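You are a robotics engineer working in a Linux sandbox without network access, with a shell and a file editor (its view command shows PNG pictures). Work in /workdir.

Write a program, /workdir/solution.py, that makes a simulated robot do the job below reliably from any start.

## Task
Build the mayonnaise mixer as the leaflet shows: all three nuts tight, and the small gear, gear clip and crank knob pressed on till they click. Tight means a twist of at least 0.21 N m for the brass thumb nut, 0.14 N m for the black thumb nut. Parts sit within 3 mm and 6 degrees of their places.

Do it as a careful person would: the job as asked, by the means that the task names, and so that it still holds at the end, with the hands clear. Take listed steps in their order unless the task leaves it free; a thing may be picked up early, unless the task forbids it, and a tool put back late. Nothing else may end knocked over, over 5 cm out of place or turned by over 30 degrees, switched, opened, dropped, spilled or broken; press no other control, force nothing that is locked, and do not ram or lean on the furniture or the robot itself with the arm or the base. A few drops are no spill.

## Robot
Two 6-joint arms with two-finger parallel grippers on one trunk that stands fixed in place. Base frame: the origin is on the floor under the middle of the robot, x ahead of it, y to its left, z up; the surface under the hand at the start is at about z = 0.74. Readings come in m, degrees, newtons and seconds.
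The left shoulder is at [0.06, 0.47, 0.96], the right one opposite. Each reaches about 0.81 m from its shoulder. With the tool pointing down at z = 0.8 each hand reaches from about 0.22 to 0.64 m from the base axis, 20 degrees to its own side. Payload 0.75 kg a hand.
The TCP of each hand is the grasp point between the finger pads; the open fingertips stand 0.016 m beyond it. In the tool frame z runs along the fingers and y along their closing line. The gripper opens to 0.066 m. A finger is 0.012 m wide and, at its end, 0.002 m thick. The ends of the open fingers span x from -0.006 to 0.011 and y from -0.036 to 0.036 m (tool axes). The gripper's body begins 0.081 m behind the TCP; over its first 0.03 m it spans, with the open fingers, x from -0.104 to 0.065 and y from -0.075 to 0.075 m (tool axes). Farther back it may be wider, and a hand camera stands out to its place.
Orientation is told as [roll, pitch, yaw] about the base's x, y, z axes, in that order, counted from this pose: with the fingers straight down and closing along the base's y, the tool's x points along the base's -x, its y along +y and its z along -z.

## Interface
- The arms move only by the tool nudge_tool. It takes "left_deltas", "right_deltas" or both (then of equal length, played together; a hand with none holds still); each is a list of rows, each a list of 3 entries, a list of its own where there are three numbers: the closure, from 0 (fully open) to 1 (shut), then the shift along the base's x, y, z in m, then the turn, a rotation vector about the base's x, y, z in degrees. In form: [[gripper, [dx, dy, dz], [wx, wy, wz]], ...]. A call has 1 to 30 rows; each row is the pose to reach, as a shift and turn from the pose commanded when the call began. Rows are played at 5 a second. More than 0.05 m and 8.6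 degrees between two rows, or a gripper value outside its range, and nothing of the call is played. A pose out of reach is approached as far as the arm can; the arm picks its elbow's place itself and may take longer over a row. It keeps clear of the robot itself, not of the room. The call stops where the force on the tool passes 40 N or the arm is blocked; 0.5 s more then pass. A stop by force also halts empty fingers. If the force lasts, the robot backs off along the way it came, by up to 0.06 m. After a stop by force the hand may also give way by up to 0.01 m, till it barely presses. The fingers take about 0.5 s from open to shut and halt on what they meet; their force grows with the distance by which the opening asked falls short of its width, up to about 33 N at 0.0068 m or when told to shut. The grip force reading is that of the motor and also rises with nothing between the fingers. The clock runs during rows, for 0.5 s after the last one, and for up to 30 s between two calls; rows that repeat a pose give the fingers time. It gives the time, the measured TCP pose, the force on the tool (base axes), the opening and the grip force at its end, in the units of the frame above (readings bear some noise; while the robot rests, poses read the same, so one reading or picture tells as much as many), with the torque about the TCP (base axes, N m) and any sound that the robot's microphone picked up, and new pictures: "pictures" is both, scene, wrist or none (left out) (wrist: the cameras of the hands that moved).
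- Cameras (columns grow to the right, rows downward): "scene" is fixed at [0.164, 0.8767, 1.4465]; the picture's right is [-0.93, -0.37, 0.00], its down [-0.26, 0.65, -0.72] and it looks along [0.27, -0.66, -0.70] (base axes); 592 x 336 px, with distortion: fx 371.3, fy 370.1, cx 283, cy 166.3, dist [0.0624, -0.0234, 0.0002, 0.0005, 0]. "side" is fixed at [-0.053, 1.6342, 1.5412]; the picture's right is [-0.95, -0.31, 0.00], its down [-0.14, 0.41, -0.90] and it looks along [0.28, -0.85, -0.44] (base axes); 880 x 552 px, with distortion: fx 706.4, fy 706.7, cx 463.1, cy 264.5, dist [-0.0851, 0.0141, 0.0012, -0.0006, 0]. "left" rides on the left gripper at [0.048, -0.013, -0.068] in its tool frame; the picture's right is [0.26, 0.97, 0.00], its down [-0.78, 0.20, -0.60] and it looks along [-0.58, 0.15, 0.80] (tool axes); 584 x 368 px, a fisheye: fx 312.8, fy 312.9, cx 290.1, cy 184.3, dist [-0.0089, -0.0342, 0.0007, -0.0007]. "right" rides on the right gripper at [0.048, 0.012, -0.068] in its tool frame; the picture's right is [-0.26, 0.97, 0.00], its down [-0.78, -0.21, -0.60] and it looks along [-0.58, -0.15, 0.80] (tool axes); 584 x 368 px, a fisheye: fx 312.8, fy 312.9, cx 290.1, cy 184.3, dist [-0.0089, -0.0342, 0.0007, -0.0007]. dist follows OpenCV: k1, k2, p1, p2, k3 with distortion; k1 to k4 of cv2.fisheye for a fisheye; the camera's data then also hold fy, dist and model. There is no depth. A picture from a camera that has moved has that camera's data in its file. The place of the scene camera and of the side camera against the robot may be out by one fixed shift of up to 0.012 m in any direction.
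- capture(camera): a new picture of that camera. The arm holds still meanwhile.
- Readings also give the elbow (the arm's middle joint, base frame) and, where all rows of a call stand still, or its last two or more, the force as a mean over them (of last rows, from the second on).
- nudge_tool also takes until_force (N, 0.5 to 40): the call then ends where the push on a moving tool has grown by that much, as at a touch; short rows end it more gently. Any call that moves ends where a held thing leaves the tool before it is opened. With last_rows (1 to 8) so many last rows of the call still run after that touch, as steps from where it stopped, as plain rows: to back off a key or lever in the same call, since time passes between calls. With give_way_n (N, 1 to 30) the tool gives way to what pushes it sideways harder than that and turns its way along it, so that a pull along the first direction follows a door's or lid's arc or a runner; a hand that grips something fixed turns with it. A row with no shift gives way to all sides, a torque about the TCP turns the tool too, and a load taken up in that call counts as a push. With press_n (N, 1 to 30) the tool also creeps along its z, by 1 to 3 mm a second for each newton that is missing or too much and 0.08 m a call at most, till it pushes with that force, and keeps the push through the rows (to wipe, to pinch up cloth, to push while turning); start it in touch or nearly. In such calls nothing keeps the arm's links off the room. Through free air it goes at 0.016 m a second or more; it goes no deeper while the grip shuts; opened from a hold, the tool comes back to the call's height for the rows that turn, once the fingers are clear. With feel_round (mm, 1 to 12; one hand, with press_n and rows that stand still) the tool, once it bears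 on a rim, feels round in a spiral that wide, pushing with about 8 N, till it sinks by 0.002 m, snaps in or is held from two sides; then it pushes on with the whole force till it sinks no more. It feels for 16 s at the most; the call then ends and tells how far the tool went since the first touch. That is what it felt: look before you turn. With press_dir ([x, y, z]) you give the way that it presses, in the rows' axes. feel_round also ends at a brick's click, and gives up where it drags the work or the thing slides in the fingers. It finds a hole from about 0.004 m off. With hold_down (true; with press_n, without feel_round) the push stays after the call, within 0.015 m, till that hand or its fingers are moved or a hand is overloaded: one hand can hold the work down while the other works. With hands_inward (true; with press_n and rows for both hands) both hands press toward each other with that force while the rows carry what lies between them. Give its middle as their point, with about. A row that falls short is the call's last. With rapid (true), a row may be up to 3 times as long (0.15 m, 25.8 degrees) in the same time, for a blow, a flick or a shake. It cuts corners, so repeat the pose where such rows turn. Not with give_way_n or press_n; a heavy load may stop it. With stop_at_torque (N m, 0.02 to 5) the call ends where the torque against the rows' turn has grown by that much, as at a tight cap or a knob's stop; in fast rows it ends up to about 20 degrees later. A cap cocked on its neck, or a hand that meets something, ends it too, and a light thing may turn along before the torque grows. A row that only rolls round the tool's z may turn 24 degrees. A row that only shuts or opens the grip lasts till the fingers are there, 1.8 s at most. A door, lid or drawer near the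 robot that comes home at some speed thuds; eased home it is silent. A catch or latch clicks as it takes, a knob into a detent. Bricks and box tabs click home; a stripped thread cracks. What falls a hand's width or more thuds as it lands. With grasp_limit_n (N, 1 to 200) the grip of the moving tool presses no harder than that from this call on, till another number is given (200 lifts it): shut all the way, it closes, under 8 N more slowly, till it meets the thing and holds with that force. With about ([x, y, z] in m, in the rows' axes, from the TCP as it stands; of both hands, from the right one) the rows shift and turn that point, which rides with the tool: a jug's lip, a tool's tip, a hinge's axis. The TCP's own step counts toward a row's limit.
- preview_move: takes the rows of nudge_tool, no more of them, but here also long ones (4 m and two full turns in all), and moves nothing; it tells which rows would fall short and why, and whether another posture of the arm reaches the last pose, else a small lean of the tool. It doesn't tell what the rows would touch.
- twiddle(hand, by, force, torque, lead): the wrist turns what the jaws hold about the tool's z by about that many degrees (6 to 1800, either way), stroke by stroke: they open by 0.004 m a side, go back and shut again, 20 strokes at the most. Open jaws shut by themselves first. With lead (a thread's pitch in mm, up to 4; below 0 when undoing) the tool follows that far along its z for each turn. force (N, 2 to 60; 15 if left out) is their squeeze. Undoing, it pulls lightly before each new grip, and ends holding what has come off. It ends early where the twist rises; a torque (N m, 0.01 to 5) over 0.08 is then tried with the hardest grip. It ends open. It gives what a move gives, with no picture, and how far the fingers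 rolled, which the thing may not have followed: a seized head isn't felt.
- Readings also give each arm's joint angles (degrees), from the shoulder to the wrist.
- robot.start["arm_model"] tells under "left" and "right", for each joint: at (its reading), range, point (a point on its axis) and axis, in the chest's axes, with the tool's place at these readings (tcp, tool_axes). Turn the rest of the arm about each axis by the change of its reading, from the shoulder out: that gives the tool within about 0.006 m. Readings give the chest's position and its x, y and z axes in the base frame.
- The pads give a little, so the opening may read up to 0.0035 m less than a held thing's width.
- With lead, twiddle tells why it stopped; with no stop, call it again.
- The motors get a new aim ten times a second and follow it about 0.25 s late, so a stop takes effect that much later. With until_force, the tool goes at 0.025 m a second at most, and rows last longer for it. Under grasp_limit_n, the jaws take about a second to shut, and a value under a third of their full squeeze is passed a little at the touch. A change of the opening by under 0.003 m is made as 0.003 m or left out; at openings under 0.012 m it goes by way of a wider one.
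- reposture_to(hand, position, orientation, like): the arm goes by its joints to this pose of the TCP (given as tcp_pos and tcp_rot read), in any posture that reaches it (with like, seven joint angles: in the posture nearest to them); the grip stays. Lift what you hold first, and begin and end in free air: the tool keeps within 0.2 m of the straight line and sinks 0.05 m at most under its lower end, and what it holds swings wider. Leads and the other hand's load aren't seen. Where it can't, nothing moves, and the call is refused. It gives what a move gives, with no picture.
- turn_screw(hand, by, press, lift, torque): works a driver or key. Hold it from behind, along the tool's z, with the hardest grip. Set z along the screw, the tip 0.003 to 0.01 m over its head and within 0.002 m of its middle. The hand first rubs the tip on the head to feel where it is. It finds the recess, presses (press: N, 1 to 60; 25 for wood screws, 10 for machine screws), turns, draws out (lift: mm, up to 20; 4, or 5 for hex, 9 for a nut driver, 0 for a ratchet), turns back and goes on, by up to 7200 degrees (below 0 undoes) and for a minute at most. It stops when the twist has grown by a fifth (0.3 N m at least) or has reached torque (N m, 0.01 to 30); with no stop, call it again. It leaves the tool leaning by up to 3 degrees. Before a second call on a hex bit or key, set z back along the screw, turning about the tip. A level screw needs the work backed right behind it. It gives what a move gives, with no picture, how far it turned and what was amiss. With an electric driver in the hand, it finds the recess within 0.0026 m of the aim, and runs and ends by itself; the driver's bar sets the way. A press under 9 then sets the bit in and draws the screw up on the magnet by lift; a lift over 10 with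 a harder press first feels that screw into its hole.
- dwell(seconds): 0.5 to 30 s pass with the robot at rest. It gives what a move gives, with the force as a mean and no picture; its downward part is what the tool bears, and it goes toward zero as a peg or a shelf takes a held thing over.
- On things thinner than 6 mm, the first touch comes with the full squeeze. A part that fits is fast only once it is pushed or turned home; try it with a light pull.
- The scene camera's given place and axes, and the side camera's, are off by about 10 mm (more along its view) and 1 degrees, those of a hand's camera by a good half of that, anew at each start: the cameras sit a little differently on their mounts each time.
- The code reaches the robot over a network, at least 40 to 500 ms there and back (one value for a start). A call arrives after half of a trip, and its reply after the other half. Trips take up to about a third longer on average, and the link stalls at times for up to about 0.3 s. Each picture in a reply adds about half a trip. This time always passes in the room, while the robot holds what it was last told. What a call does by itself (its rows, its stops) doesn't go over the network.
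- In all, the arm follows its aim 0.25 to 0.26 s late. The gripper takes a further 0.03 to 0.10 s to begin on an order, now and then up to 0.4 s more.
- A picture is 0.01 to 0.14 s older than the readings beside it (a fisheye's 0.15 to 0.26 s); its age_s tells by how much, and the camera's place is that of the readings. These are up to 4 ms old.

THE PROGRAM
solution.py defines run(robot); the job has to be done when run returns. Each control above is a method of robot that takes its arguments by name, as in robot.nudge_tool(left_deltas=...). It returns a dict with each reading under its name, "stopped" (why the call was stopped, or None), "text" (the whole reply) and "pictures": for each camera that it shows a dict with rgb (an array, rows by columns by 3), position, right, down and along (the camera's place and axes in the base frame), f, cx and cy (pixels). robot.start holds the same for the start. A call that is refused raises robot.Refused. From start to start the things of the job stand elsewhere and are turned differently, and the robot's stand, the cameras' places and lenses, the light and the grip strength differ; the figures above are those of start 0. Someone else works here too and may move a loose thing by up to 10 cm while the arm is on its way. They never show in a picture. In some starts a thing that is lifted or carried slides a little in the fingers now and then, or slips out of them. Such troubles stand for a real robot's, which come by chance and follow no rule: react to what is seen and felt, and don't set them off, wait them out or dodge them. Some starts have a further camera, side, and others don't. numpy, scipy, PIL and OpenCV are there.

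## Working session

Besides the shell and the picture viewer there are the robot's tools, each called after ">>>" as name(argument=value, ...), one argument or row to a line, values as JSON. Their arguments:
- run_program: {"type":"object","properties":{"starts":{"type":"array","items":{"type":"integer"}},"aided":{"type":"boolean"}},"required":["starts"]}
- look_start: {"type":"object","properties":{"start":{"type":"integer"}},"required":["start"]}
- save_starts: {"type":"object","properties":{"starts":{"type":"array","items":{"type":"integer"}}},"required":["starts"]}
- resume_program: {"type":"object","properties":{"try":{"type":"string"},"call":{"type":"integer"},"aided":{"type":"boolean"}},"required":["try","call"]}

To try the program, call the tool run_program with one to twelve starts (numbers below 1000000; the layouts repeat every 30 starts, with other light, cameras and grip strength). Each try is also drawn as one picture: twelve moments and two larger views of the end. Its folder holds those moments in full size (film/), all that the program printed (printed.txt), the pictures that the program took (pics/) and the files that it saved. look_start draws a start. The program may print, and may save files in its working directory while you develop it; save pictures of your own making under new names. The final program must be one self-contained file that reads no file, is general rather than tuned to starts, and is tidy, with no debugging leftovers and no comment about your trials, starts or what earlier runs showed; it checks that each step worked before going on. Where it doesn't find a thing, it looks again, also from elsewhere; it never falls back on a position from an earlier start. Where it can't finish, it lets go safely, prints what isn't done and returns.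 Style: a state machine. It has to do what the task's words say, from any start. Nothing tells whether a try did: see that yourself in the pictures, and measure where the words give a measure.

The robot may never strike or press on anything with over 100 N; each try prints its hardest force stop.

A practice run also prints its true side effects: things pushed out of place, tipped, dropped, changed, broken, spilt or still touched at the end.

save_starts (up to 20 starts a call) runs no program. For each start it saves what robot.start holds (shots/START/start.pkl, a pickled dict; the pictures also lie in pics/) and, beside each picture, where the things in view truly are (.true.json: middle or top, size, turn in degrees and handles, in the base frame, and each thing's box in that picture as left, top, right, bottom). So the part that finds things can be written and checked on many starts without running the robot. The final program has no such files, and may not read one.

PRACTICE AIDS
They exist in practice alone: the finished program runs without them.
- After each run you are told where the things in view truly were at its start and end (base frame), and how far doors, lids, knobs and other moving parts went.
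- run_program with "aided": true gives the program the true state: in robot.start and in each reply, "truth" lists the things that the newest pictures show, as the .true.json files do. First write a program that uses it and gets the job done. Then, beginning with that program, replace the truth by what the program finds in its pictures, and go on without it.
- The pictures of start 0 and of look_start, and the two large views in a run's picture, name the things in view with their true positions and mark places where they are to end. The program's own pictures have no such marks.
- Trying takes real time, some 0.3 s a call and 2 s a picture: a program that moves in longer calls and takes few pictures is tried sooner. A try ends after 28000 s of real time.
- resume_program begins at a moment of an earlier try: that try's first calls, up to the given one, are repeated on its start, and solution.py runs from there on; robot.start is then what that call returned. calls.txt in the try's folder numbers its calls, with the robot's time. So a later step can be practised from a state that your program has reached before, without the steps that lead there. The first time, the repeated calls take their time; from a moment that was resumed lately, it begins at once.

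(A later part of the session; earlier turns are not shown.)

```bash
cd /workdir; cat src/30_shapes.py src/60_calibration.py dev/lib.py dev/harness.py dev/m1.py dev/m3.py
```

```text
# ----------------------------------------------------------------------------
# The shapes of the gripper, the mixer's base and what stands round it.
# ----------------------------------------------------------------------------
FINGERTIP, FULL_OPENING = 16.0, 66.0
POSTS = ((-15, 85), (-15, -85), (93.8, 0))
TABLE_TOP, BLOCK_TOP, BASE_TOP, POST_TOP, DECK_TOP, STUD_TOP = -12.0, 12.0, 18.0, 108.0, 118.0, 129.1


def finger_shape(opening):
    """Both fingers in the tool frame, as they look."""
    s = Shape()
    for side in (1, -1):
        def at(x, y, z):
            return np.array([x, side * (y + opening / 2), z])
        near, far, near_out, far_out = at(8.9, -0.2, 14.4), at(-1, -0.2, 14.4), at(8.9, 1.4, 14.4), at(-1, 1.4, 14.4)
        knee, knee_out, back = at(16.4, 3.9, -24), at(16.4, 18.9, -24), at(-20.3, 5.1, -40)
        s.line(near, far, weight=2).line(near_out, knee_out).line(far, back).line(near, knee, weight=0.5)
        s.hull([near, far, near_out, far_out, knee, knee_out, back, at(-31, 8, -70), at(-31, 32, -70),
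                at(19, 8, -70), at(19, 32, -70)])
        s.hull([at(x, y, z) for x, z in ((16, -24), (23, -31), (26.5, -40), (25, -52), (10, -60), (5, -30))
                for y in (4.5, 25)])
    return s


def gripper_points(opening):
    """Points on the outside of the gripper in the tool frame, each with the room that it needs round it."""
    points = []
    for z in (16, 12, 7, 1, -7, -15, -24, -33, -43, -55, -68):
        x0, x1, y0, y1, room = (np.interp(-z, (-16, 0, 24, 40, 70), ends) for ends in (
            (-6, -7, -15, -21, -31), (9, 12, 16.5, 26.5, 26.5), (0, 0, 4, 5, 8), (2, 8, 19, 27, 40), (0, 0, 1, 2, 4)))
        points += [(x, side * (y + opening / 2), z, room) for x in (x0, (x0 + x1) / 2, x1) for y in (y0, y1) for side in (1, -1)]
    for xs, ys, zs in (((-28, 0, 28), np.linspace(-75, 75, 7), (-83, -112)), ((-104, -80, -55), (-24, 0, 24), (-83, -130)),
                       ((34, 64), (-33, 0, 33), (-62, -98)), ((-35, 35), (-35, 35), (-145, -180, -215))):
        points += zip(*grid(xs, ys, zs, [8]))
    return np.array(points)


def base_shape():
    s = Shape(4.0).outline([(-74, -104.2), (114.2, -104.2), (114.2, 104.2), (-74, 104.2)], 16.6)
    s.box(-74, 114.2, -104.2, 104.2, 0, 16.6).tube(60.3, 16, 22.5, bore=56.9)
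    s.spacing = 2.5
    s.circle(56.9, 22.5, weight=0.5).circle(60.3, 22.5, weight=0.5).circle(56.9, 17, weight=0.5).circle(60.3, 17, weight=0.5)
    s.spacing = 1.5
    for at in POSTS:
        s.rod(8.7, BASE_TOP, POST_TOP, at, weight=0.5).circle(8.7, POST_TOP, at)
    for at in POSTS[:2]:
        s.rod(3.75, POST_TOP, STUD_TOP - 1, at).circle(3.05, STUD_TOP, at, weight=0.5)
    return s


def tray_shape():
    s = Shape(8.0).box(-169.3, 129.3, -399.3, 399.3, TABLE_TOP, -0.7)
    for z in (-0.7, TABLE_TOP):
        s.outline([(-169.3, -399.3), (129.3, -399.3), (129.3, 399.3), (-169.3, 399.3)], z)
    return s


def stand_shapes():
    """The holders on the tray."""
    stands = [(x, y, r, h) for x, r, h in ((-54.7, 10.8, 11.7), (-121.7, 8.1, 23.7)) for y in (275, 340)]
    stands += [(-79.8, 180, 9.9, 21.7), (-125, 65, 3.9, 15)]
    blocks = ((-40, 18, -200, -190), (-40, 18, -310, -300), (99, 109, -275, -225))
    return [Shape().tube(r, 0, h, (x, y)) for x, y, r, h in stands] + [Shape().box(*sides, 0, BLOCK_TOP) for sides in blocks]


def upright(*shapes):
    """The shapes as (shape, pose) pairs."""
    return [(shape, np.eye(4)) for shape in shapes]


BASE, STANDS = base_shape(), stand_shapes()
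FIXTURE = tray_shape().add(BASE)
SURFACES = Shape().box(-900, 600, -1200, 1200, -200, TABLE_TOP), Shape().box(-170, 130, -400, 400, -200, 0)
ROBOT_PLATE = Shape().box(-300, 172, -610, 610, 600, 845)    # in the robot's frame
# The room that the hands keep out of till they have seen what is in it.
ROOM_FOR_PARTS = Shape().box(-230, 200, -700, 750, 0, 110)
ROOM_FOR_LEAFLET = Shape().hull([(x, y, z) for x, z in ((190, -12), (270, 270), (400, 270), (400, -12)) for y in (-330, 330)])


# ----------------------------------------------------------------------------
# Finding the mixer, and measuring the arms against it.
# ----------------------------------------------------------------------------
TABLE_HEIGHT = 740.0
SIGHTING_NOISE = np.diag(np.square([0.3, 0.3, 0.3, 0.06, 0.06, 0.06]))


def teal_middle(view, height):
    """The middle of the largest teal patch, taken to lie at that height."""
    r, g, b = np.moveaxis(view.smooth, 2, 0)
    teal = (g > 1.35 * r + 8) & (b > 1.25 * r + 6) & (b < 1.25 * g) & (g < 1.45 * b)
    count, labels, stats, _ = cv2.connectedComponentsWithStats(cv2.morphologyEx(teal.astype(np.uint8), cv2.MORPH_OPEN, np.ones((3, 3))))
    if count < 2 or stats[1:, 4].max() < 150:
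        return None
    largest = view.at_height(np.argwhere(labels == 1 + stats[1:, 4].argmax())[:, ::-1], height)
    points = view.at_height(np.argwhere(labels > 0)[:, ::-1], height)
    points = points[np.linalg.norm(points - np.median(largest, 0), axis=1) < 190]
    return np.percentile(points, (4, 96), axis=0).mean(0)


def find_mixer(robot):
    """The mixer's origin in the robot's frame, roughly."""
    for camera in ('scene', 'side', 'left', 'right'):
        if camera in robot.start['pictures']:
            view = View(robot.start['pictures'][camera])
            middle = teal_middle(view, TABLE_HEIGHT - TABLE_TOP + BASE_TOP)
            if middle is not None:
                guess = pose(middle - (20, 0, BASE_TOP))
                found = slide_shape(view, FIXTURE, guess, 35)[1]
                return view.at_height(view.project(found[:3, 3]), guess[2, 3])
    raise Trouble('the mixer base is nowhere to be seen')


def measure_fingers(hand, view, wide):
    """The camera's mount as the fingers' edges show it, and the score of the fit."""
    placed, blockers = view.pose, view.blockers
    view.pose, view.blockers = hand.told_mount, []
    shape, known = blockers[0][0], hand.told_mount @ inv(hand.mount)
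    starts = [known] + (list(shift(*grid((-7, 0, 7), (-7, 0, 7)))) if wide else [])
    fit = max((fit_shape([view], shape, np.eye(4), [5, 5, 5, 0.5, 0.5, 0.5], 14 if wide else 5, start=T) for T in starts),
              key=lambda f: f.score)
    view.pose, view.blockers = placed, blockers
    return fit.score, twist(inv(fit.pose) @ hand.told_mount, hand.told_mount)


def sight_mixer(hand, view, shape, others=(), wide=False):
    """Fits the fixed shape to the picture and tells the hand where its camera was. False if it isn't seen."""
    eye, tool = view.pose[:3, 3], hand.tool
    doubt = [30, 30, 30, 8, 8, 8] if wide else [3, 3, 3, 1, 1, 1]
    fit = fit_shape([view], shape, np.eye(4), doubt, 10 if wide else 4, others, pivot=eye)
    if wide and fit.score < 0.55:
        matches = [slide_shape(view, shape, turn(roll * tool[:3, 2] + pitch * tool[:3, 1], tool[:3, 3]), 75)
                   for roll, pitch in zip(*grid(range(-12, 13, 3), (-4, 0, 4)))]
        fits = [fit_shape([view], shape, T, doubt, 10, pivot=eye) for _, T in sorted(matches, key=lambda m: -m[0])[:4]]
        fit = max(fits + [fit], key=lambda f: f.score)
    note('sight', fit.score, fit.count, twist(inv(fit.pose) @ view.pose, view.pose))
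    if fit.score < 0.4 or fit.count < 80:
        return False
    hand.sightings.append((hand.reading, inv(fit.pose) @ view.pose, 4 * fit.spread + SIGHTING_NOISE))
    hand.learn()
    view.pose = inv(fit.pose) @ view.pose
    return True


def calibrate(hand, obstacles):
    """Looks at the base from postures that tell most about the arm's errors."""
    hand.sightings = []
    q = np.vstack([lookouts(hand, (10, 30 * SIDE[hand.name], 40), distance, obstacles, 38)[0] for distance in (230, 300, 380)])
    q = q[clearance(shift(z=-35) @ hand.tool_at(q), moving_points(hand), obstacles) > 34]
    q = q[::1 + len(q) // 400]
    slopes = np.array([np.column_stack([np.eye(6, 3), jacobian(a, hand.mount[:3, 3]), np.kron(np.eye(2), hand.tool_at(a)[:3, :3])]) for a in q])
    news = np.swapaxes(slopes, 1, 2) @ np.linalg.inv(2 * SIGHTING_NOISE) @ slopes
    known, fingers = np.diag(hand.doubt ** -2.0), []
    for _ in range(18):
        gain = np.linalg.slogdet(known + news)[1]
        choice = np.argmax(gain - 0.45 * effort(hand, q))
        view = look_from(hand, q[choice], obstacles)
        fingers.append(measure_fingers(hand, view, wide=sum(score > 0.7 for score, _ in fingers) < 2))
        best = max(score for score, _ in fingers)
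        if best > 0.55:
            hand.expected[9:] = np.median([error for score, error in fingers if score > best - 0.15], 0)
            hand.doubt[9:] = (0.4, 0.4, 0.4, 0.3, 0.3, 0.3)
            hand.learn()
        view = hand.view()
        if sight_mixer(hand, view, FIXTURE, wide=True):
            known = known + news[choice]
        note(hand.name, 'calibration', len(hand.sightings), fingers[-1][0], hand.errors)
        q, news = np.delete(q, choice, 0), np.delete(news, choice, 0)
        if len(hand.sightings) >= 10:
            return
    raise Trouble(f'the {hand.name} camera did not find the base often enough')


def park(hand, obstacles):
    travel(hand, np.array([-15.0 * SIDE[hand.name], -35, 105, 0, 95, 0]), obstacles)


import glob,pickle,json,sys,os,time
for _f in sorted(glob.glob('/workdir/src/[0-9]*.py')): exec(compile(open(_f).read(),_f,'exec'),globals())
exec(open('/workdir/dev/harness.py').read())
def note(*a): print(*[round(float(x),2) if isinstance(x,(float,np.floating)) else x for x in a]) if VERBOSE else None
VERBOSE=True
sys.path.insert(0,'/workdir/dev')
from mont import mont
np.set_printoptions(precision=2,suppress=True,linewidth=170)
def loadlog(run): return pickle.load(open(f'/workdir/runs/{run}/log.pkl','rb'))
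def getview(run,d):
    p=dict(d['lens']); fs=glob.glob(f"/workdir/runs/{run}/my/{d['n']:03d}_{d['cam']}.png"); p['rgb']=cv2.imread(fs[0])[:,:,::-1].copy()
    v=View(p); v.pose=d['pose']; v.blockers=[(finger_shape(d['opening']),inv(d['mount']))]; v.d=d; v.cast=d.get('cast',v.cast); v.n=d['n']; v.run=run
    return v
def getviews(run,f=lambda d:True):
    ds={(d['n'],d['cam']):d for d in loadlog(run)['views']}
    return [getview(run,d) for d in ds.values() if f(d)]
def ortho(v,x0,x1,y0,y1,z,k=4,T=None):
    xs=np.arange(x1,x0,-1/k); ys=np.arange(y1,y0,-1/k)
    P=np.stack(np.broadcast_arrays(xs[:,None],ys[None,:],z),-1).astype(float)
    if T is not None: P=apply(T,P)
    uv=v.project(P).astype(np.float32)
    im=cv2.remap(np.ascontiguousarray(v.rgb[:,:,::-1]),uv[...,0],uv[...,1],cv2.INTER_CUBIC)
    st=20 if x1-x0>100 else 10
    for x in np.arange(np.ceil(x0/st)*st,x1,st):
        r=int((x1-x)*k); cv2.line(im,(0,r),(12,r),(0,255,255)); cv2.putText(im,f'{x:.0f}',(14,r+4),0,0.4,(0,255,255),1)
        for y in np.arange(np.ceil(y0/st)*st,y1,st): cv2.circle(im,(int((y1-y)*k),r),1,(255,0,255),-1)
    for y in np.arange(np.ceil(y0/st)*st,y1,st):
        c=int((y1-y)*k); cv2.line(im,(c,0),(c,12),(0,255,255)); cv2.putText(im,f'{y:.0f}',(c-12,24),0,0.4,(0,255,255),1)
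    return im
def draw(v,items,k=3,crop=None,others=(),rot=False,gain=1,label=None):
    im=cv2.resize(np.ascontiguousarray(v.rgb[:,:,::-1]),None,fx=k,fy=k,interpolation=cv2.INTER_CUBIC)
    if gain!=1: im=(255*(im/255.)**(1/gain)).astype(np.uint8)
    cols=[(255,0,255),(0,255,0),(0,255,255),(255,255,0),(0,0,255)]
    for j,(s,T) in enumerate(items):
        i,P,uv,n=seen_edges(v,s,T,others)
        for u in uv: cv2.circle(im,tuple(np.round(((u+.5)*k-.5)*16).astype(int)),int(0.8*16),cols[j%5],-1,cv2.LINE_AA,4)
    if crop is not None:
        (cx,cy),w,h=crop
        im=cv2.getRectSubPix(im,(int(w*k),int(h*k)),(float(int(cx*k)),float(int(cy*k))))
    im=im[::-1,::-1].copy() if rot else im
    if label is not None: cv2.putText(im,str(label),(3,14),0,0.45,(0,255,255),1)
    return im
def virtual(v,T,half,px=300,items=(),gain=1,label=None,up=None,ticks=False):
    """pinhole re-rendering aimed at T's origin with T's z up in the picture; half = half width in mm"""
    eye=v.pose[:3,3]; c=T[:3,3]; a=unit(c-eye); up=T[:3,2] if up is None else up
    r=unit(np.cross(a,up)); d=np.cross(a,r); g=(np.arange(px)+.5)/px*2*half-half
    P=c+g[None,:,None]*r+g[:,None,None]*d; uv=v.project(P).astype(np.float32)
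    im=cv2.remap(np.ascontiguousarray(v.rgb[:,:,::-1]),uv[...,0],uv[...,1],cv2.INTER_CUBIC)
    if gain!=1: im=(255*(im/255.)**(1/gain)).astype(np.uint8)
    def pix(W):
        W=W-eye; W=W*(norm(c-eye)/(W@a))[:,None]; return (np.column_stack([W@r,W@d])+half)/(2*half)*px-.5
    cols=[(255,0,255),(0,255,0),(0,255,255),(255,255,0),(0,0,255)]
    for j,(s,S) in enumerate(items):
        i,Q,_,n=seen_edges(v,s,S)
        for u in pix(apply(S,Q)): cv2.circle(im,tuple(np.round(u*16).astype(int)),int(0.7*16),cols[j%5],-1,cv2.LINE_AA,4)
    if ticks:
        zs=np.arange(-60,121,5.)
        for z,u in zip(zs,pix(c+zs[:,None]*up)):
            cv2.line(im,(0,int(u[1])),(10 if z%10==0 else 5,int(u[1])),(0,255,255))
            if z%10==0: cv2.putText(im,f'{z:.0f}',(12,int(u[1])+4),0,0.35,(0,255,255),1)
        for x,u in zip(zs,pix(c+zs[:,None]*r)): cv2.line(im,(int(u[0]),px),(int(u[0]),px-(16 if x==0 else 10 if x%10==0 else 5)),(0,255,255))
    if label is not None: cv2.putText(im,str(label),(40,14),0,0.45,(0,255,255),1)
    return im
def show(ims,cols=3,out='/workdir/v/a.png'): mont(ims,out,1,cols,0)
def bundle(obs,poses,doubt,make,par,sig,widths=(8,5,3,2,2,2),centres=None,verbose=True):
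    """obs: (view,pose index,arg,others); make(par,arg)->Shape; sig: prior sd of the free parameters"""
    free=list(sig); par=dict(par); p0=dict(par); poses=[T.copy() for T in poses]; centres=centres or [T.copy() for T in poses]
    nf=len(free); N=nf+6*len(poses); doubt=np.broadcast_to(np.array(doubt,float),(len(poses),6))
    for width in widths:
        rows=[]; cache={}
        for v,j,arg,oth in obs:
            key=repr(arg)
            if key not in cache:
                s=make(par,arg); alt=[]
                for k in free:
                    for e in (1e-3,-1e-3):
                        a=make({**par,k:par[k]+e},arg)
                        if len(a.edges)==len(s.edges): break
                    alt.append((a,e))
                cache[key]=(s,alt)
            s,alt=cache[key]; T=poses[j]
            i,P,uv,n=seen_edges(v,s,T,oth)
            if len(i)<8: rows.append(None); continue
            eye=apply(inv(T),v.pose[:3,3])
            J=[((v.project(apply(T,a.contour(eye)[i]))-uv)*n).sum(1)/e if not np.array_equal(a.edges,s.edges) else np.zeros(len(i)) for a,e in alt]
            J+=[((v.project(apply(nudged(T,st,np.zeros(3)),P))-uv)*n).sum(1)/.01 for st in .01*np.eye(6)]
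            o,c=edges_across(v,uv,n,np.ceil(width+1))
            rows.append((np.r_[np.arange(nf),nf+6*j+np.arange(6)],np.array(J).T,o,c,s.edges[i,7]*min(1,300/len(i))))
        pr=np.r_[[1/sig[k]**2 for k in free],(1/np.square(doubt+1e-3)).ravel()]
        so=np.r_[[par[k]-p0[k] for k in free],np.concatenate([np.r_[(inv(C)@T)[:3,3],turn_of(inv(C)@T)] for C,T in zip(centres,poses)])]
        x=np.zeros(N)
        for sg in np.geomspace(width/2,max(width/4.5,.45),5):
            H=np.diag(pr); b=-pr*(so+x)
            for r in rows:
                if r is None: continue
                ix,J,o,c,w=r; m=o-(J@x[ix])[:,None]; l=c*np.exp(-.5*(m/sg)**2); t=l.sum(1); tr=w/(t+.25)/sg**2
                H[np.ix_(ix,ix)]+=(J*(tr*t)[:,None]).T@J; b[ix]+=J.T@(tr*(l*m).sum(1))
            x+=np.linalg.solve(H,b)
        for a,k in enumerate(free): par[k]+=x[a]
        poses=[nudged(T,x[nf+6*j:nf+6*j+6],np.zeros(3)) for j,T in enumerate(poses)]
    sc=np.array([0 if r is None else ((np.minimum(1.6*r[3],1)*np.exp(-.5*((r[2]-(r[1]@x[r[0]])[:,None])/.8)**2)).max(1)@r[4]/r[4].sum()) for r in rows])
    sd=np.sqrt(np.diag(np.linalg.inv(H)))
    if verbose: print(' '.join(f'{k}={par[k]:.2f}({sd[a]:.2f})' for a,k in enumerate(free))); print('scores',np.percentile(sc,[0,10,50,90]))
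    return par,poses,sc
def shot(s): return pickle.load(open(f'/workdir/shots/{s}/start.pkl','rb'))
def shot_truth(s):
    return json.load(open(f'/workdir/shots/{s}/pics/000_scene.true.json'))['things']
def true_origin(s):
    for f in glob.glob(f'/workdir/shots/{s%30}/pics/*.true.json'):
        for t in json.load(open(f))['things']:
            if t['name']=='gear deck': return np.array([round((t['centre'][0]*1000-40-15)/50)*50+15,round((t['centre'][1]*1000+250+2)/50)*50-2,752.])
class FakeRobot:
    Refused=Exception
    def __init__(s,n): s.start=shot(n)
def plot(rows,names,scale,out='/workdir/v/a.png',W=1700,H=140):
    """rows: list of lists of series"""
    im=np.full((H*len(rows),W,3),255,np.uint8)
    for j,ser in enumerate(rows):
        y0=H//2+H*j; k=H/4/np.broadcast_to(scale,len(rows))[j]; cv2.line(im,(0,y0),(W,y0),(170,170,170)); cv2.putText(im,f'{names[j]} (grid {H/4/k:g})',(2,y0-H//2+14),0,.5,(0,0,0))
        for dd in(-1,1): cv2.line(im,(0,y0+H//4*dd),(W,y0+H//4*dd),(225,225,225))
        for a,c in zip(ser,((0,0,255),(255,0,0),(0,160,0),(0,160,255))):
            P=np.column_stack([10+np.arange(len(a))*(W-20)/len(a),y0-k*np.asarray(a)]).astype(np.int32); cv2.polylines(im,[P],False,c,1,cv2.LINE_AA)
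            for p in P: cv2.circle(im,tuple(map(int,p)),2,c,-1)
    cv2.imwrite(out,im)
def ck(run,state,name,k=0):
    ls=[l for l in open(f'/workdir/runs/{run}/log.txt') if f'STATE {state} {name}' in l]
    job=restore(f'/workdir/runs/{run}/ck/{ls[k][1:].split()[0]}.pkl')[0]; job.n=int(ls[k][1:].split()[0]); return job
_restore=restore
def restore(path):
    got=_restore(path); job=got[0] if isinstance(got,tuple) else got; sc=job.scene
    if sc.things[0].part.name!='base':
        base=kit()[0]
        for t in sc.things: t.parent=t.parent or base; t.stops=0
        sc.things.insert(0,base); sc.base,sc.deck=base,sc.named('deck'); sc.mixer_lost=False; job.pulls=0
    return got


# ---- DEV HARNESS ----
import pickle as _pk, time as _tm, traceback as _tb, sys as _sys, types as _ty, os as _os
class Logged:
    def __init__(s,robot,n=0):
        s._r=robot; s.start=robot.start; s.Refused=robot.Refused; s.n=n; s.calls=[]; s.views=[]; s.t=robot.start.get('t',0); s.truth={}; s.seen(robot.start)
    def seen(s,rep):
        for name in {t['name'] for t in rep.get('truth',[])}: s.truth[name]=[t for t in rep['truth'] if t['name']==name]
    def __getattr__(s,name):
        def f(**kw):
            rep=getattr(s._r,name)(**kw); s.n+=1; s.t=rep.get('t',s.t); s.seen(rep)
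            s.calls.append(dict(n=s.n,name=name,kw=kw,rep={k:v for k,v in rep.items() if k!='pictures'}))
            for c,p in rep.get('pictures',{}).items(): p['n']=s.n; p['cam']=c; _os.makedirs('my',exist_ok=True); cv2.imwrite(f'my/{s.n:03d}_{c}.png',p['rgb'][:,:,::-1],[cv2.IMWRITE_PNG_COMPRESSION,1])
            return rep
        return f
LOG=None; _logf=None
def note(*a):
    global _logf
    if _logf is None: _logf=open('log.txt','a')
    np.set_printoptions(precision=2,suppress=True,linewidth=200)
    print(f'[{LOG.n} {LOG.t:.0f}s cpu{_tm.process_time():.0f}]' if LOG else '',*[round(float(x),2) if isinstance(x,(float,np.floating)) else x for x in a],file=_logf,flush=True)
def brief(r): return {k:(v[:70] if isinstance(v,str) else v) for k,v in r.items() if k not in('text','truth','pictures','t') and v is not None and not k.startswith(('left_','right_','chest','stopped in')) and 'joints allow' not in k}
_view0=Hand.view
def _view(self):
    v=_view0(self); picture=self.reply['pictures'][self.name]; v.n=picture.get('n')
    LOG.views.append(dict(n=v.n,cam=self.name,pose=v.pose,mount=self.mount,opening=self.opening,reading=self.reading,cast=self.cast,tag=getattr(LOG,'__dict__').get('tag'),load=self.load and ([n for n,p in PARTS.items() if p.shape is self.load[0]][0],self.load[1]),lens={k:x for k,x in picture.items() if k!='rgb'}))
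    return v
Hand.view=_view
TRUE={'jar':'mixer jar','collar':'splash collar','deck':'gear deck','brass nut':'brass thumb nut','black nut':'black thumb nut','clip':'gear clip','knob':'crank knob','needle':'drip needle'}
def truth_of(job,thing,at=None):
    ts=LOG.truth.get(TRUE.get(thing.part.name,thing.part.name),[])
    if not ts: return ''
    O=np.mean([h.shoulder-h.errors[:3] for h in job.scene.hands],0); O=np.array([round((O[0]-15)/50)*50+15,round((O[1]+2)/50)*50-2,752.])
    at=thing.middle if at is None else at
    t=min(ts,key=lambda t:norm(np.array(t['centre'])*1000-O-at))
    return f"TRUE {(np.array(t['centre'])*1000-O).round().astype(int)} z {(np.array(t['foot_top_z'])*1000-752).round().astype(int)} tilt {t['tilt']}"
class _P(_pk.Pickler):
    def persistent_id(s,o):
        if isinstance(o,Logged): return ('robot',)
        if isinstance(o,type) and globals().get(o.__name__) is o and o.__module__==Hand.__module__: return ('g',o.__name__)
        if 'Part' in globals() and isinstance(o,Part): return ('part',o.name)
        if isinstance(o,Shape):
            for n,p in PARTS.items():
                if p.shape is o: return ('shape',n)
            for n in ('BASE','ROOM_FOR_PARTS','ROOM_FOR_LEAFLET'):
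                if o is globals()[n]: return ('g',n)
            if o is LEAFLET.shape: return ('leaflet',)
        if isinstance(o,dict) and 'pictures' in o: return ('reply',_pk.dumps({k:v for k,v in o.items() if k!='pictures'}))
        if isinstance(o,View): return ('none',)
class _U(_pk.Unpickler):
    def persistent_load(s,p):
        return LOG if p[0]=='robot' else LEAFLET.shape if p[0]=='leaflet' else globals()[p[1]] if p[0]=='g' else PARTS[p[1]] if p[0]=='part' else PARTS[p[1]].shape if p[0]=='shape' else _pk.loads(p[1]) if p[0]=='reply' else None
def checkpoint(state,label=''):
    _os.makedirs('ck',exist_ok=True); LOG.tag=(label,state[0].scene.things.index(state[0].step))
    with open(f'ck/{LOG.n}.pkl','wb') as f: _P(f).dump(state)
    if LOG.n-getattr(checkpoint,'n',0)>60: flush(); checkpoint.n=LOG.n
def restore(path):
    with open(path,'rb') as f: return _U(f).load()
def flush():
    with open('log.pkl','wb') as f: _pk.dump(dict(calls=LOG.calls,views=LOG.views),f)
def begin(robot):
    if 'RESUME' in globals():
        job,state=restore(f'{RESUME[0]}/ck/{RESUME[1]}.pkl'); job.step.setbacks=min(job.step.setbacks,3)
        for a,b in zip(job.scene.things,kit()): a.seat,a.depth,a.joint,a.rise=b.seat,b.depth,b.joint,b.rise
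        return job,getattr(job,'choose_part' if state=='finish' else state)
    job=Assembly(robot); return job,job.get_ready
def run(robot):
    global LOG,RESUME
    if 'RESUMES' in globals() and robot.start['t']>0:
        RESUME=min(RESUMES,key=lambda r:norm(np.subtract(r[2],list(robot.start['left_tcp_pos'])+list(robot.start['right_tcp_pos']))))
    LOG=Logged(robot,globals().get('RESUME',(0,0))[1])
    try: main(LOG)
    except Exception: note(_tb.format_exc()); print(_tb.format_exc()[-700:])
    flush()
def yaw_of(thing):
    return [t['yaw'] for t in LOG.truth.get(TRUE.get(thing.part.name,thing.part.name),[])]
MOST_SETBACKS=6
_give_up=Assembly.give_up
def give_up(s):
    note('SKIPPED',s.step.part.name); _give_up(s); s.step.done=True; SKIPPED.append(s.step.part.name)
    if s.step.pose is None: s.step.pose=s.step.place
    return s.choose_part if LOG.t<3300 else s.finish
Assembly.give_up=give_up; SKIPPED=[]
def main(robot):
    job,state=begin(robot)
    for _ in range(5):
        try: job.run(state); break
        except Exception: note('CRASH',_tb.format_exc()); print(_tb.format_exc()[-300:]); state=job.give_up
    left=[t.part.name for t in job.scene.things if not t.done]+SKIPPED
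    print('Not done:',left) if left else print('built'); note('END',left)
exec_m1=None
MOST_SETBACKS=5
_choose=Assembly.choose_part
def choose_part(s):
    for t in s.scene.things:
        if t.part.name in ('brass nut','small gear','middle gear','clip','oil dripper','lemon dripper','needle'): t.done=True
    return _choose(s)
Assembly.choose_part=choose_part
def main(robot):
    job,state=begin(robot)
    job.run(state)
    print('Not done:',[t.part.name for t in job.scene.things if not t.done])
```

```bash
cd /workdir; cat src/20_vision.py; cat dev/find_test.py dev/plan_test.py; ls runs | tail -30
```

```text
# ----------------------------------------------------------------------------
# Pictures, shapes, and fitting a shape's edges to a picture.
# ----------------------------------------------------------------------------
class View:
    """A picture with its lens and the camera's pose."""

    def __init__(self, picture):
        self.rgb = picture['rgb']
        self.height, self.width = self.rgb.shape[:2]
        self.focal = np.array([picture['f'], picture.get('fy', picture['f'])])
        self.centre = np.array([picture['cx'], picture['cy']])
        self.dist = np.array(picture.get('dist', np.zeros(5)), float)
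        self.fisheye = picture.get('model') == 'fisheye'
        axes = np.column_stack([picture['right'], picture['down'], picture['along']])
        self.pose = pose(np.array(picture['position']) * 1000, Rotation.from_matrix(axes).as_matrix())
        self.smooth = cv2.GaussianBlur(self.rgb.astype(np.float32), (0, 0), 0.6)
        self.hand = None
        self.blockers = []
        self.cast = np.zeros(2)    # the tint that white has in it
        self.maps = None

    def reduced(self, factor):
        """The same view with fewer pixels."""
        view = copy(self)
        view.smooth = cv2.resize(self.smooth, None, fx=factor, fy=factor, interpolation=cv2.INTER_AREA)
        view.height, view.width = view.smooth.shape[:2]
        view.focal, view.centre, view.maps = self.focal * factor, (self.centre + 0.5) * factor - 0.5, None
        return view

    def project(self, points):
        p = apply(inv(self.pose), points)
        k = self.dist
        if self.fisheye:
            r = np.hypot(p[..., 0], p[..., 1]) + 1e-9
            t = np.minimum(np.arctan2(r, p[..., 2]), 1.3)
            s = t * t
            flat = p[..., :2] * (t * (1 + s * (k[0] + s * (k[1] + s * (k[2] + s * k[3])))) / r)[..., None]
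        else:
            flat = p[..., :2] / np.maximum(p[..., 2:], 1.0)
            s = np.minimum((flat ** 2).sum(-1, keepdims=True), 1.5)
            flat = flat * (1 + s * (k[0] + s * k[1]))
        return flat * self.focal + self.centre

    def rays(self, pixels):
        flat = (np.asarray(pixels, float) - self.centre) / self.focal
        r = np.linalg.norm(flat, axis=-1, keepdims=True) + 1e-9
        k = self.dist if self.fisheye else [self.dist[0], self.dist[1], 0, 0]
        t = r
        for _ in range(12):
            s = np.minimum(t * t, 1.7)
            t = r / (1 + s * (k[0] + s * (k[1] + s * (k[2] + s * k[3]))))
        t = t if self.fisheye else np.arctan(t)
        return np.concatenate([flat / r * np.sin(t), np.cos(t)], -1) @ self.pose[:3, :3].T

    def at_height(self, pixels, z):
        rays = self.rays(pixels)
        return self.pose[:3, 3] + rays * ((z - self.pose[2, 3]) / np.minimum(rays[..., 2:], -1e-3))

    def inside(self, pixels, margin=3):
        ok = ((pixels >= margin) & (pixels < np.array([self.width, self.height]) - 1 - margin)).all(-1)
        if self.fisheye:
            ok &= np.linalg.norm((pixels - self.centre) / self.focal, axis=-1) < 0.98
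        return ok

    def sample(self, pixels, image=None):
        flat = np.asarray(pixels, np.float32).reshape(-1, pixels.shape[-2], 2)
        image = self.smooth if image is None else image
        got = cv2.remap(image, flat[..., 0], flat[..., 1], cv2.INTER_LINEAR, borderMode=cv2.BORDER_REPLICATE)
        return got.reshape(pixels.shape[:-1] + image.shape[2:])


class Shape:
    """Points on a thing's edges, and the solids that hide them. An edge with a radius is seen by its outline."""

    def __init__(self, spacing=1.5):
        self.spacing = spacing
        self.edges = np.zeros((0, 8))    # point, tangent, radius of the rounding, weight
        self.tubes = []
        self.hulls = []
        self.skin = np.zeros((0, 3))    # points on the outside of the solids

    def curve(self, points, tangents, radius=0.0, weight=1.0):
        ones = np.ones(len(points))
        for side in ((1, -1) if np.any(radius) else (1,)):
            rows = np.column_stack([points, unit(tangents) * ones[:, None], side * radius * ones, weight * ones])
            self.edges = np.vstack([self.edges, rows])
        return self

    def line(self, a, b, radius=0.0, weight=1.0, end_radius=None):
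        a, b = np.array(a, float), np.array(b, float)
        count = max(2, int(norm(b - a) / self.spacing + 0.43))
        share = (np.arange(count) + 0.5) / count
        if end_radius is not None:
            radius = radius + share * (end_radius - radius)
        return self.curve(a + share[:, None] * (b - a), b - a, radius, weight)

    def outline(self, corners, z, radius=0.0, weight=1.0):
        for a, b in zip(corners, corners[1:] + corners[:1]):
            self.line((*a, z), (*b, z), radius, weight)
        return self

    def circle(self, r, z, at=(0, 0), radius=0.0, weight=1.0):
        a = np.linspace(0, 2 * np.pi, max(16, int(2 * np.pi * r / self.spacing)), endpoint=False)
        points = np.column_stack([at[0] + r * np.cos(a), at[1] + r * np.sin(a), z + 0 * a])
        return self.curve(points, np.column_stack([-np.sin(a), np.cos(a), 0 * a]), radius, weight)

    def tube(self, r, z0, z1, at=(0, 0), bore=0.0, opaque=True):
        self.tubes.append((at[0], at[1], z0, z1, r, bore, opaque))
        a, z = grid(np.linspace(0, 2 * np.pi, 8 if r < 10 else 16, endpoint=False), np.linspace(z0, z1, 2 + int((z1 - z0) / 30)))
        self.skin = np.vstack([self.skin, np.column_stack([at[0] + r * np.cos(a), at[1] + r * np.sin(a), z])])
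        return self

    def rod(self, r, z0, z1, at=(0, 0), bore=0.0, weight=1.0):
        return self.line((*at, z0), (*at, z1), r, weight).tube(r, z0, z1, at, bore)

    def teeth(self, count, root, tip, height, foot=2.1, point=0.45):
        """A gear's teeth, the first of them along x."""
        for T in spin(2, np.arange(count) * 360 / count):
            for side in (1, -1):
                self.line(*apply(T, [(root, side * foot, height), (tip, side * point, height)]))
            self.line(*apply(T, [(tip, 0, 0), (tip, 0, height - 2)]), weight=0.3)
        return self.tube(tip - 1.5, 0, height).tube(tip, 0, height, opaque=False)

    def hull(self, corners):
        self.hulls.append(np.unique(ConvexHull(corners).equations.round(6), axis=0))
        self.skin = np.vstack([self.skin, corners])
        return self

    def box(self, x0, x1, y0, y1, z0, z1):
        return self.hull([(x, y, z) for x in (x0, x1) for y in (y0, y1) for z in (z0, z1)])

    def add(self, other, T=np.eye(4)):
        """Takes in another shape that stands upright at that pose."""
        R = T[:3, :3]
        self.edges = np.vstack([self.edges, np.column_stack([apply(T, other.edges[:, :3]), other.edges[:, 3:6] @ R.T, other.edges[:, 6:]])])
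        self.skin = np.vstack([self.skin, apply(T, other.skin)])
        for x, y, z0, z1, *rest in other.tubes:
            foot = apply(T, (x, y, z0))
            self.tubes.append((*foot, foot[2] + z1 - z0, *rest))
        self.hulls += [planes @ inv(T) for planes in other.hulls]
        return self

    def contour(self, eye):
        """The edge points as seen from the eye, all in the shape's own frame."""
        points, tangents, radius = self.edges[:, :3], self.edges[:, 3:6], self.edges[:, 6:7]
        to_eye = eye - points
        to_eye -= (to_eye * tangents).sum(1, keepdims=True) * tangents
        share = np.minimum(np.abs(radius) / (np.linalg.norm(to_eye, axis=1, keepdims=True) + 1e-9), 0.999)
        to_eye = unit(to_eye)
        return points + np.abs(radius) * share * to_eye + radius * np.sqrt(1 - share ** 2) * np.cross(tangents, to_eye)

    def hides(self, points, eye, skin=0.25):
        """Which points are hidden from the eye. The solids are taken smaller by the skin."""
        way = eye - points
        way = np.where(np.abs(way) < 1e-9, 1e-9, way)
        hidden = np.zeros(len(points), bool)
        for x, y, z0, z1, r, bore, _ in (tube for tube in self.tubes if tube[6]):
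            p, w = points[:, :2] - (x, y), way[:, :2]
            a, b = (w * w).sum(1), (p * w).sum(1)
            root = np.sqrt(np.maximum(b * b - a * ((p * p).sum(1) - (r - skin) ** 2), 0))
            low, high = (z0 + skin - points[:, 2]) / way[:, 2], (z1 - skin - points[:, 2]) / way[:, 2]
            enter = np.maximum(np.maximum((-b - root) / a, np.minimum(low, high)), 0)
            leave = np.minimum(np.minimum((-b + root) / a, np.maximum(low, high)), 1)
            out = np.maximum(*(np.linalg.norm(p + t[:, None] * w, axis=1) for t in (enter, leave)))
            hidden |= (enter < leave) & (out > (bore + skin if bore else -1))
        for planes in self.hulls:
            rate = way @ planes[:, :3].T
            t = -(points @ planes[:, :3].T + planes[:, 3] + skin) / np.where(np.abs(rate) < 1e-9, 1e-9, rate)
            hidden |= np.where(rate < 0, t, 0).max(1, initial=0) < np.where(rate >= 0, t, 1).min(1, initial=1)
        return hidden

    def distance(self, points, opaque=False):
        """How far the points are from the solids; below zero inside."""
        least = np.full(points.shape[:-1], np.inf)
        for x, y, z0, z1, r, bore, _ in (tube for tube in self.tubes if tube[6] or not opaque):
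            out = np.hypot(points[..., 0] - x, points[..., 1] - y)
            aside = np.maximum(out - r, bore - out) if bore else out - r
            along = np.maximum(z0 - points[..., 2], points[..., 2] - z1)
            least = np.minimum(least, np.where((aside > 0) & (along > 0), np.hypot(aside, along), np.maximum(aside, along)))
        for planes in self.hulls:
            least = np.minimum(least, (points @ planes[:, :3].T + planes[:, 3]).max(-1))
        return least


def hidden_in(view, points, others=()):
    """Which points are hidden by the fingers or by other (shape, pose) pairs."""
    eye = view.pose[:3, 3]
    hidden = np.zeros(len(points), bool)
    for shape, T in [(shape, view.pose @ T) for shape, T in view.blockers] + list(others):
        back = inv(T)
        hidden |= shape.hides(apply(back, points), apply(back, eye), skin=-0.8)
    return hidden


def in_the_way(views, shape, T, others):
    """Those of the other (shape, pose) pairs that may hide some of the shape."""
    def ball(shape, T):
        return apply(T, (shape.skin.min(0) + shape.skin.max(0)) / 2), norm(np.ptp(shape.skin, axis=0)) / 2
    middle, size = ball(shape, T)
    lines = np.concatenate([np.linspace(middle, view.pose[:3, 3], 20) for view in views])
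    return [other for other in others if np.linalg.norm(lines - ball(*other)[0], axis=1).min() < ball(*other)[1] + size + 10]


def seen_edges(view, shape, T, others=()):
    """The shape's visible edge points: their numbers, places in its frame, pixels and normals in the picture."""
    eye = apply(inv(T), view.pose[:3, 3])
    points = shape.contour(eye)
    pixels = view.project(apply(T, points))
    along = view.project(apply(T, points + 0.2 * shape.edges[:, 3:6])) - pixels
    ok = view.inside(pixels) & (np.linalg.norm(along, axis=1) * np.linalg.norm(points - eye, axis=1) > 12)
    ok[ok] = ~shape.hides(points[ok], eye)
    ok[ok] = ~hidden_in(view, apply(T, points[ok]), others)
    return np.flatnonzero(ok), points[ok], pixels[ok], unit(along[ok])[:, ::-1] * (1, -1)


def edges_across(view, pixels, normals, reach):
    """Along each normal: the offsets in pixels at which the picture has an edge, and how clear each is (0 to 1)."""
    steps = np.arange(-reach - 1, reach + 1.01, 0.5)
    line = pixels[:, None] + steps[None, :, None] * normals[:, None]
    aside = 1.2 * normals[:, None, ::-1] * (1, -1)
    left, middle, right = (view.sample(line + side * aside) for side in (-1, 0, 1))
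    profile = (left + middle + right) / 3
    slope = np.linalg.norm(profile[:, 2:] - profile[:, :-2], axis=2)
    skew = np.linalg.norm(right - left, axis=2)[:, 2:-2] / 2.4
    before, here, after = slope[:, :-2], slope[:, 1:-1], slope[:, 2:]
    peak = (here >= before) & (here > after)
    offsets = steps[2:-2] + 0.25 * (before - after) / np.where(peak, before - 2 * here + after, -1e9)
    strength = np.maximum(here - 1.5 * skew - 1.5, 0) * peak
    return offsets, strength / (strength + 10)


@dataclass
class Fit:
    pose: np.ndarray
    score: float       # the share of the expected edges that the picture has
    count: int
    spread: np.ndarray    # covariance of shift and turn, in the shape's axes


def nudged(T, step, pivot):
    return T @ shift(*step[:3]) @ turn(step[3:], pivot)


def fit_shape(views, shape, guess, doubt, reach=6.0, others=(), start=None, pivot=(0, 0, 0), axes=np.eye(3)):
    """Moves the shape so that its edges lie on those of the pictures. Doubt: how far the guess may be off along
    and about the given axes of its own; reach: how far, in pixels, the start may be off. Where there are several pictures,
    each may slide a little, as its camera's place isn't known exactly."""
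    T = guess if start is None else start
    others = in_the_way(views, shape, T, others)
    pivot = np.asarray(pivot, float)
    slack = [(len(views) > 1) * 0.7 * view.focal[0] / norm(view.pose[:3, 3] - T[:3, 3]) for view in views]
    prior = np.diag(1 / np.square(np.r_[doubt, np.repeat(slack, 2)] + 1e-3))
    prior[:6, :6] = np.kron(np.eye(2), axes) @ prior[:6, :6] @ np.kron(np.eye(2), axes.T)
    slides = np.zeros((len(views), 2))
    result = Fit(T, 0.0, 0, np.linalg.inv(prior)[:6, :6])
    for width in sorted({reach, *(w for w in (8.0, 4.0, 2.5, 2.0) if w < reach)}, reverse=True):
        rows = []
        for k, view in enumerate(views):
            index, points, pixels, normals = seen_edges(view, shape, T, others)
            if len(index) >= 8:
                rate = ((view.project(apply(T, points + 0.01 * np.eye(3)[:, None])) - pixels) * normals).sum(2).T / 0.01
                slopes = np.column_stack([rate, np.radians(np.cross(points - pivot, rate)), np.kron(np.eye(len(views))[k], normals)])
                rows.append((*edges_across(view, pixels + slides[k], normals, np.ceil(width + 1)), slopes,
                             shape.edges[index, 7] * min(1.0, 150 / len(index))))
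        if not rows:
            return result
        offsets, clear, slopes, weights = (np.concatenate(column) for column in zip(*rows))
        off = inv(guess) @ T
        so_far = np.r_[apply(off, pivot) - pivot, turn_of(off), slides.ravel()]
        step = np.zeros(len(prior))
        for sigma in np.geomspace(width / 2, max(width / 4.5, 0.45), 5):
            miss = offsets - (slopes @ step)[:, None]
            likely = clear * np.exp(-0.5 * (miss / sigma) ** 2)
            total = likely.sum(1)
            trust = weights / (total + 0.25) / sigma ** 2
            normal = (slopes * (trust * total)[:, None]).T @ slopes + prior
            step += np.linalg.solve(normal, slopes.T @ (trust * (likely * miss).sum(1)) - prior @ (so_far + step))
        T, slides = nudged(T, step[:6], pivot), slides + step[6:].reshape(-1, 2)
        found = (np.minimum(1.6 * clear, 1) * np.exp(-0.5 * ((offsets - (slopes @ step)[:, None]) / 0.8) ** 2)).max(1)
        result = Fit(T, float(found @ weights / weights.sum()), len(weights), np.linalg.inv(normal)[:6, :6])
    return result


def edge_maps(view):
    """For eight directions: how clearly the picture has an edge across that direction at or next to each pixel."""
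    if view.maps is None:
        dx, dy = (cv2.Sobel(view.smooth, cv2.CV_32F, a, 1 - a) / 8 for a in (1, 0))
        xx, xy, yy = (dx * dx).sum(2), (dx * dy).sum(2), (dy * dy).sum(2)
        view.maps = []
        for a in np.arange(8) * np.pi / 8:
            c, s = np.float32(np.cos(a)), np.float32(np.sin(a))
            across = np.maximum(c * c * xx + 2 * c * s * xy + s * s * yy, 0)
            strength = np.maximum(np.sqrt(across) - 1.5 * np.sqrt(np.maximum(xx + yy - across, 0)) - 2, 0)
            view.maps.append(cv2.GaussianBlur(cv2.dilate(strength / (strength + 8), np.ones((3, 3))), (0, 0), 1.0))
    return view.maps


def match_map(view, shape, T, radius, others=()):
    """How well the shape's outline matches when it is slid over the picture by up to so many pixels, and the
    share of its edge points that is in sight."""
    index, _, pixels, normals = seen_edges(view, shape, T, others)
    total = np.zeros((2 * radius + 1,) * 2, np.float32)
    if len(index) < 8:
        return total, 0.0
    maps, skip = edge_maps(view), max(1, len(index) // (30 + 3 * radius))
    bins = np.round(np.arctan2(normals[:, 1], normals[:, 0]) * 8 / np.pi).astype(int) % 8
    weights = shape.edges[index, 7]
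    for (u, v), k, weight in zip((np.round(pixels[::skip]).astype(int) - radius).tolist(), bins[::skip], weights[::skip].tolist()):
        patch = maps[k][max(v, 0):v + 2 * radius + 1, max(u, 0):u + 2 * radius + 1]
        total[max(-v, 0):max(-v, 0) + patch.shape[0], max(-u, 0):max(-u, 0) + patch.shape[1]] += weight * patch
    return total / weights[::skip].sum(), len(index) / len(shape.edges)


def slide_shape(view, shape, T, radius):
    """The score and the pose at which the shape's outline matches best when it is slid over the picture."""
    total, share = match_map(view, shape, T, radius)
    if not share:
        return 0.0, T
    _, points, pixels, _ = seen_edges(view, shape, T)
    middle, distance = pixels.mean(0), np.linalg.norm(apply(T, points) - view.pose[:3, 3], axis=1).mean()
    slid = middle + np.array(np.unravel_index(total.argmax(), total.shape))[::-1] - radius
    return float(total.max()), pose(distance * (view.rays(slid) - view.rays(middle))) @ T


"""find_test.py runs... : the survey's finding, offline, against the truth; saves runs/X/job.pkl"""
exec(open('/workdir/dev/lib.py').read())
claims=[]
def note(*a):
    if a[0]=='claim': claims.append(a)
for run in sys.argv[1:]:
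    st=int(run.split('start')[1]); O=true_origin(st); log=loadlog(run); claims.clear(); t0=time.time()
    job=ck(run,'survey','') if int(run[:3])>23 else restore(sorted(glob.glob(f'runs/{run}/ck/*.pkl'),key=lambda f:int(os.path.basename(f)[:-4]))[0])[0]; scene=job.scene
    vs=getviews(run,lambda d:d['tag']=='survey' or isinstance(d['tag'],tuple) and d['tag'][0]=='survey')
    for v in vs: v.hand=[h for h in scene.hands if h.name==v.d['cam']][0]; v.cast=v.hand.cast
    scene.things=kit(); scene.base,scene.deck=scene.named('base'),scene.named('deck'); scene.mixer_lost=False; job.pulls=0; scene.look_over=lambda *a: vs; job.survey(); del scene.look_over; out=[]
    for th in scene.things[1:]:
        if th.pose is None: out.append('MISSING '+th.part.name); continue
        c=apply(th.pose,(0,0,th.part.shape.skin[:,2].max()/2)); ts=[t for cl in log['calls'] for t in cl['rep'].get('truth',[]) if t['name']==TRUE.get(th.part.name,th.part.name)]
        t=min(ts,key=lambda t:norm(np.array(t['centre'])*1000-O-c)); d=norm(np.array(t['centre'])*1000-O-c); a=angle(th.pose[:3,2],Z)
        if th.part.name!='deck' and (d>7 or abs(a-t['tilt'])>12): out.append(f"{th.part.name} off {d:.0f} tilt {a:.0f}/{t['tilt']}")
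    job.step=scene.things[0]
    with open(f'runs/{run}/job.pkl','wb') as f: _P(f).dump(job)
    print(st,f'{time.time()-t0:.0f}s','weak:',*[f'{c[1]} {c[2]:.2f}' for c in claims if c[4] and c[2]<0.47],'| false:',*[f'{c[1]} {c[2]:.2f}{c[3][:2].astype(int)}' for c in claims if not c[4] and c[2]>0.3],'|',*out,flush=True)
"""plan_test.py runs... : plans every step offline from runs/X/job.pkl (survey poses, set on the ground)"""
exec(open('/workdir/dev/lib.py').read())
VERBOSE=False
Scene.use=lambda s,h: setattr(s,'hand',h)
for run in sys.argv[1:]:
    job=restore(f'runs/{run}/job.pkl'); scene=job.scene; out=[]; t0=time.time(); worst=0
    for th in scene.things[1:]:
        th.stopovers=th.searches=th.doubts=0
        if th.pose is None: out.append('MISSING '+th.part.name); th.pose=th.place; th.placed=th.done=True
        elif above_ground(th.part,th.pose,scene.shapes())<0: th.pose=shift(z=-above_ground(th.part,th.pose,scene.shapes()))@th.pose
    state=job.choose_part; s=''
    for k in range(200):
        t1=time.time(); name=state.__name__; th=job.thing
        if name=='finish': break
        try:
            if name=='look_at_part': state=job.plan_move
            elif name=='take_part':
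                s+=f' {th.part.name.replace(" ","")[:6]}:{scene.hand.name[0]}{job.grip.lean}'+f'S{job.grip.touch[2]:.0f}'*(job.grip.width<3.5); th.pose=job.goal; state=job.choose_part
                if job.stopover: th.stopovers+=th is job.step; s+=f'>({angle(th.pose[:3,2],Z):.0f})'+'!'*(th is not job.step)
                else: th.placed=th.done=True; s+=f'@{heading(th.pose[:3,0]):.0f}'*(th.part.name=='large gear')
            else: state=state()
        except Trouble as e:
            s+=f' FAIL({e} {th.middle.astype(int)} {angle(th.pose[:3,2],Z):.0f})'; state=job.choose_part
            if th is job.step: th.pose=th.place; th.placed=th.done=True
        worst=max(worst,time.time()-t1)
    print(run[-2:],f'{time.time()-t0:.0f}s/{worst:.0f}s',*out,s,flush=True)
020_start42
020_start43
020_start44
020_start45
020_start46
020_start47
020_start48
021_start49
021_start52
021_start53
021_start55
021_start56
021_start57
022_start56
023_start57
024_start50
024_start51
024_start54
024_start58
024_start59
024_start60
024_start61
024_start62
024_start63
024_start67
024_start85
024_start87
025_start84
025_start91
025_start97
```

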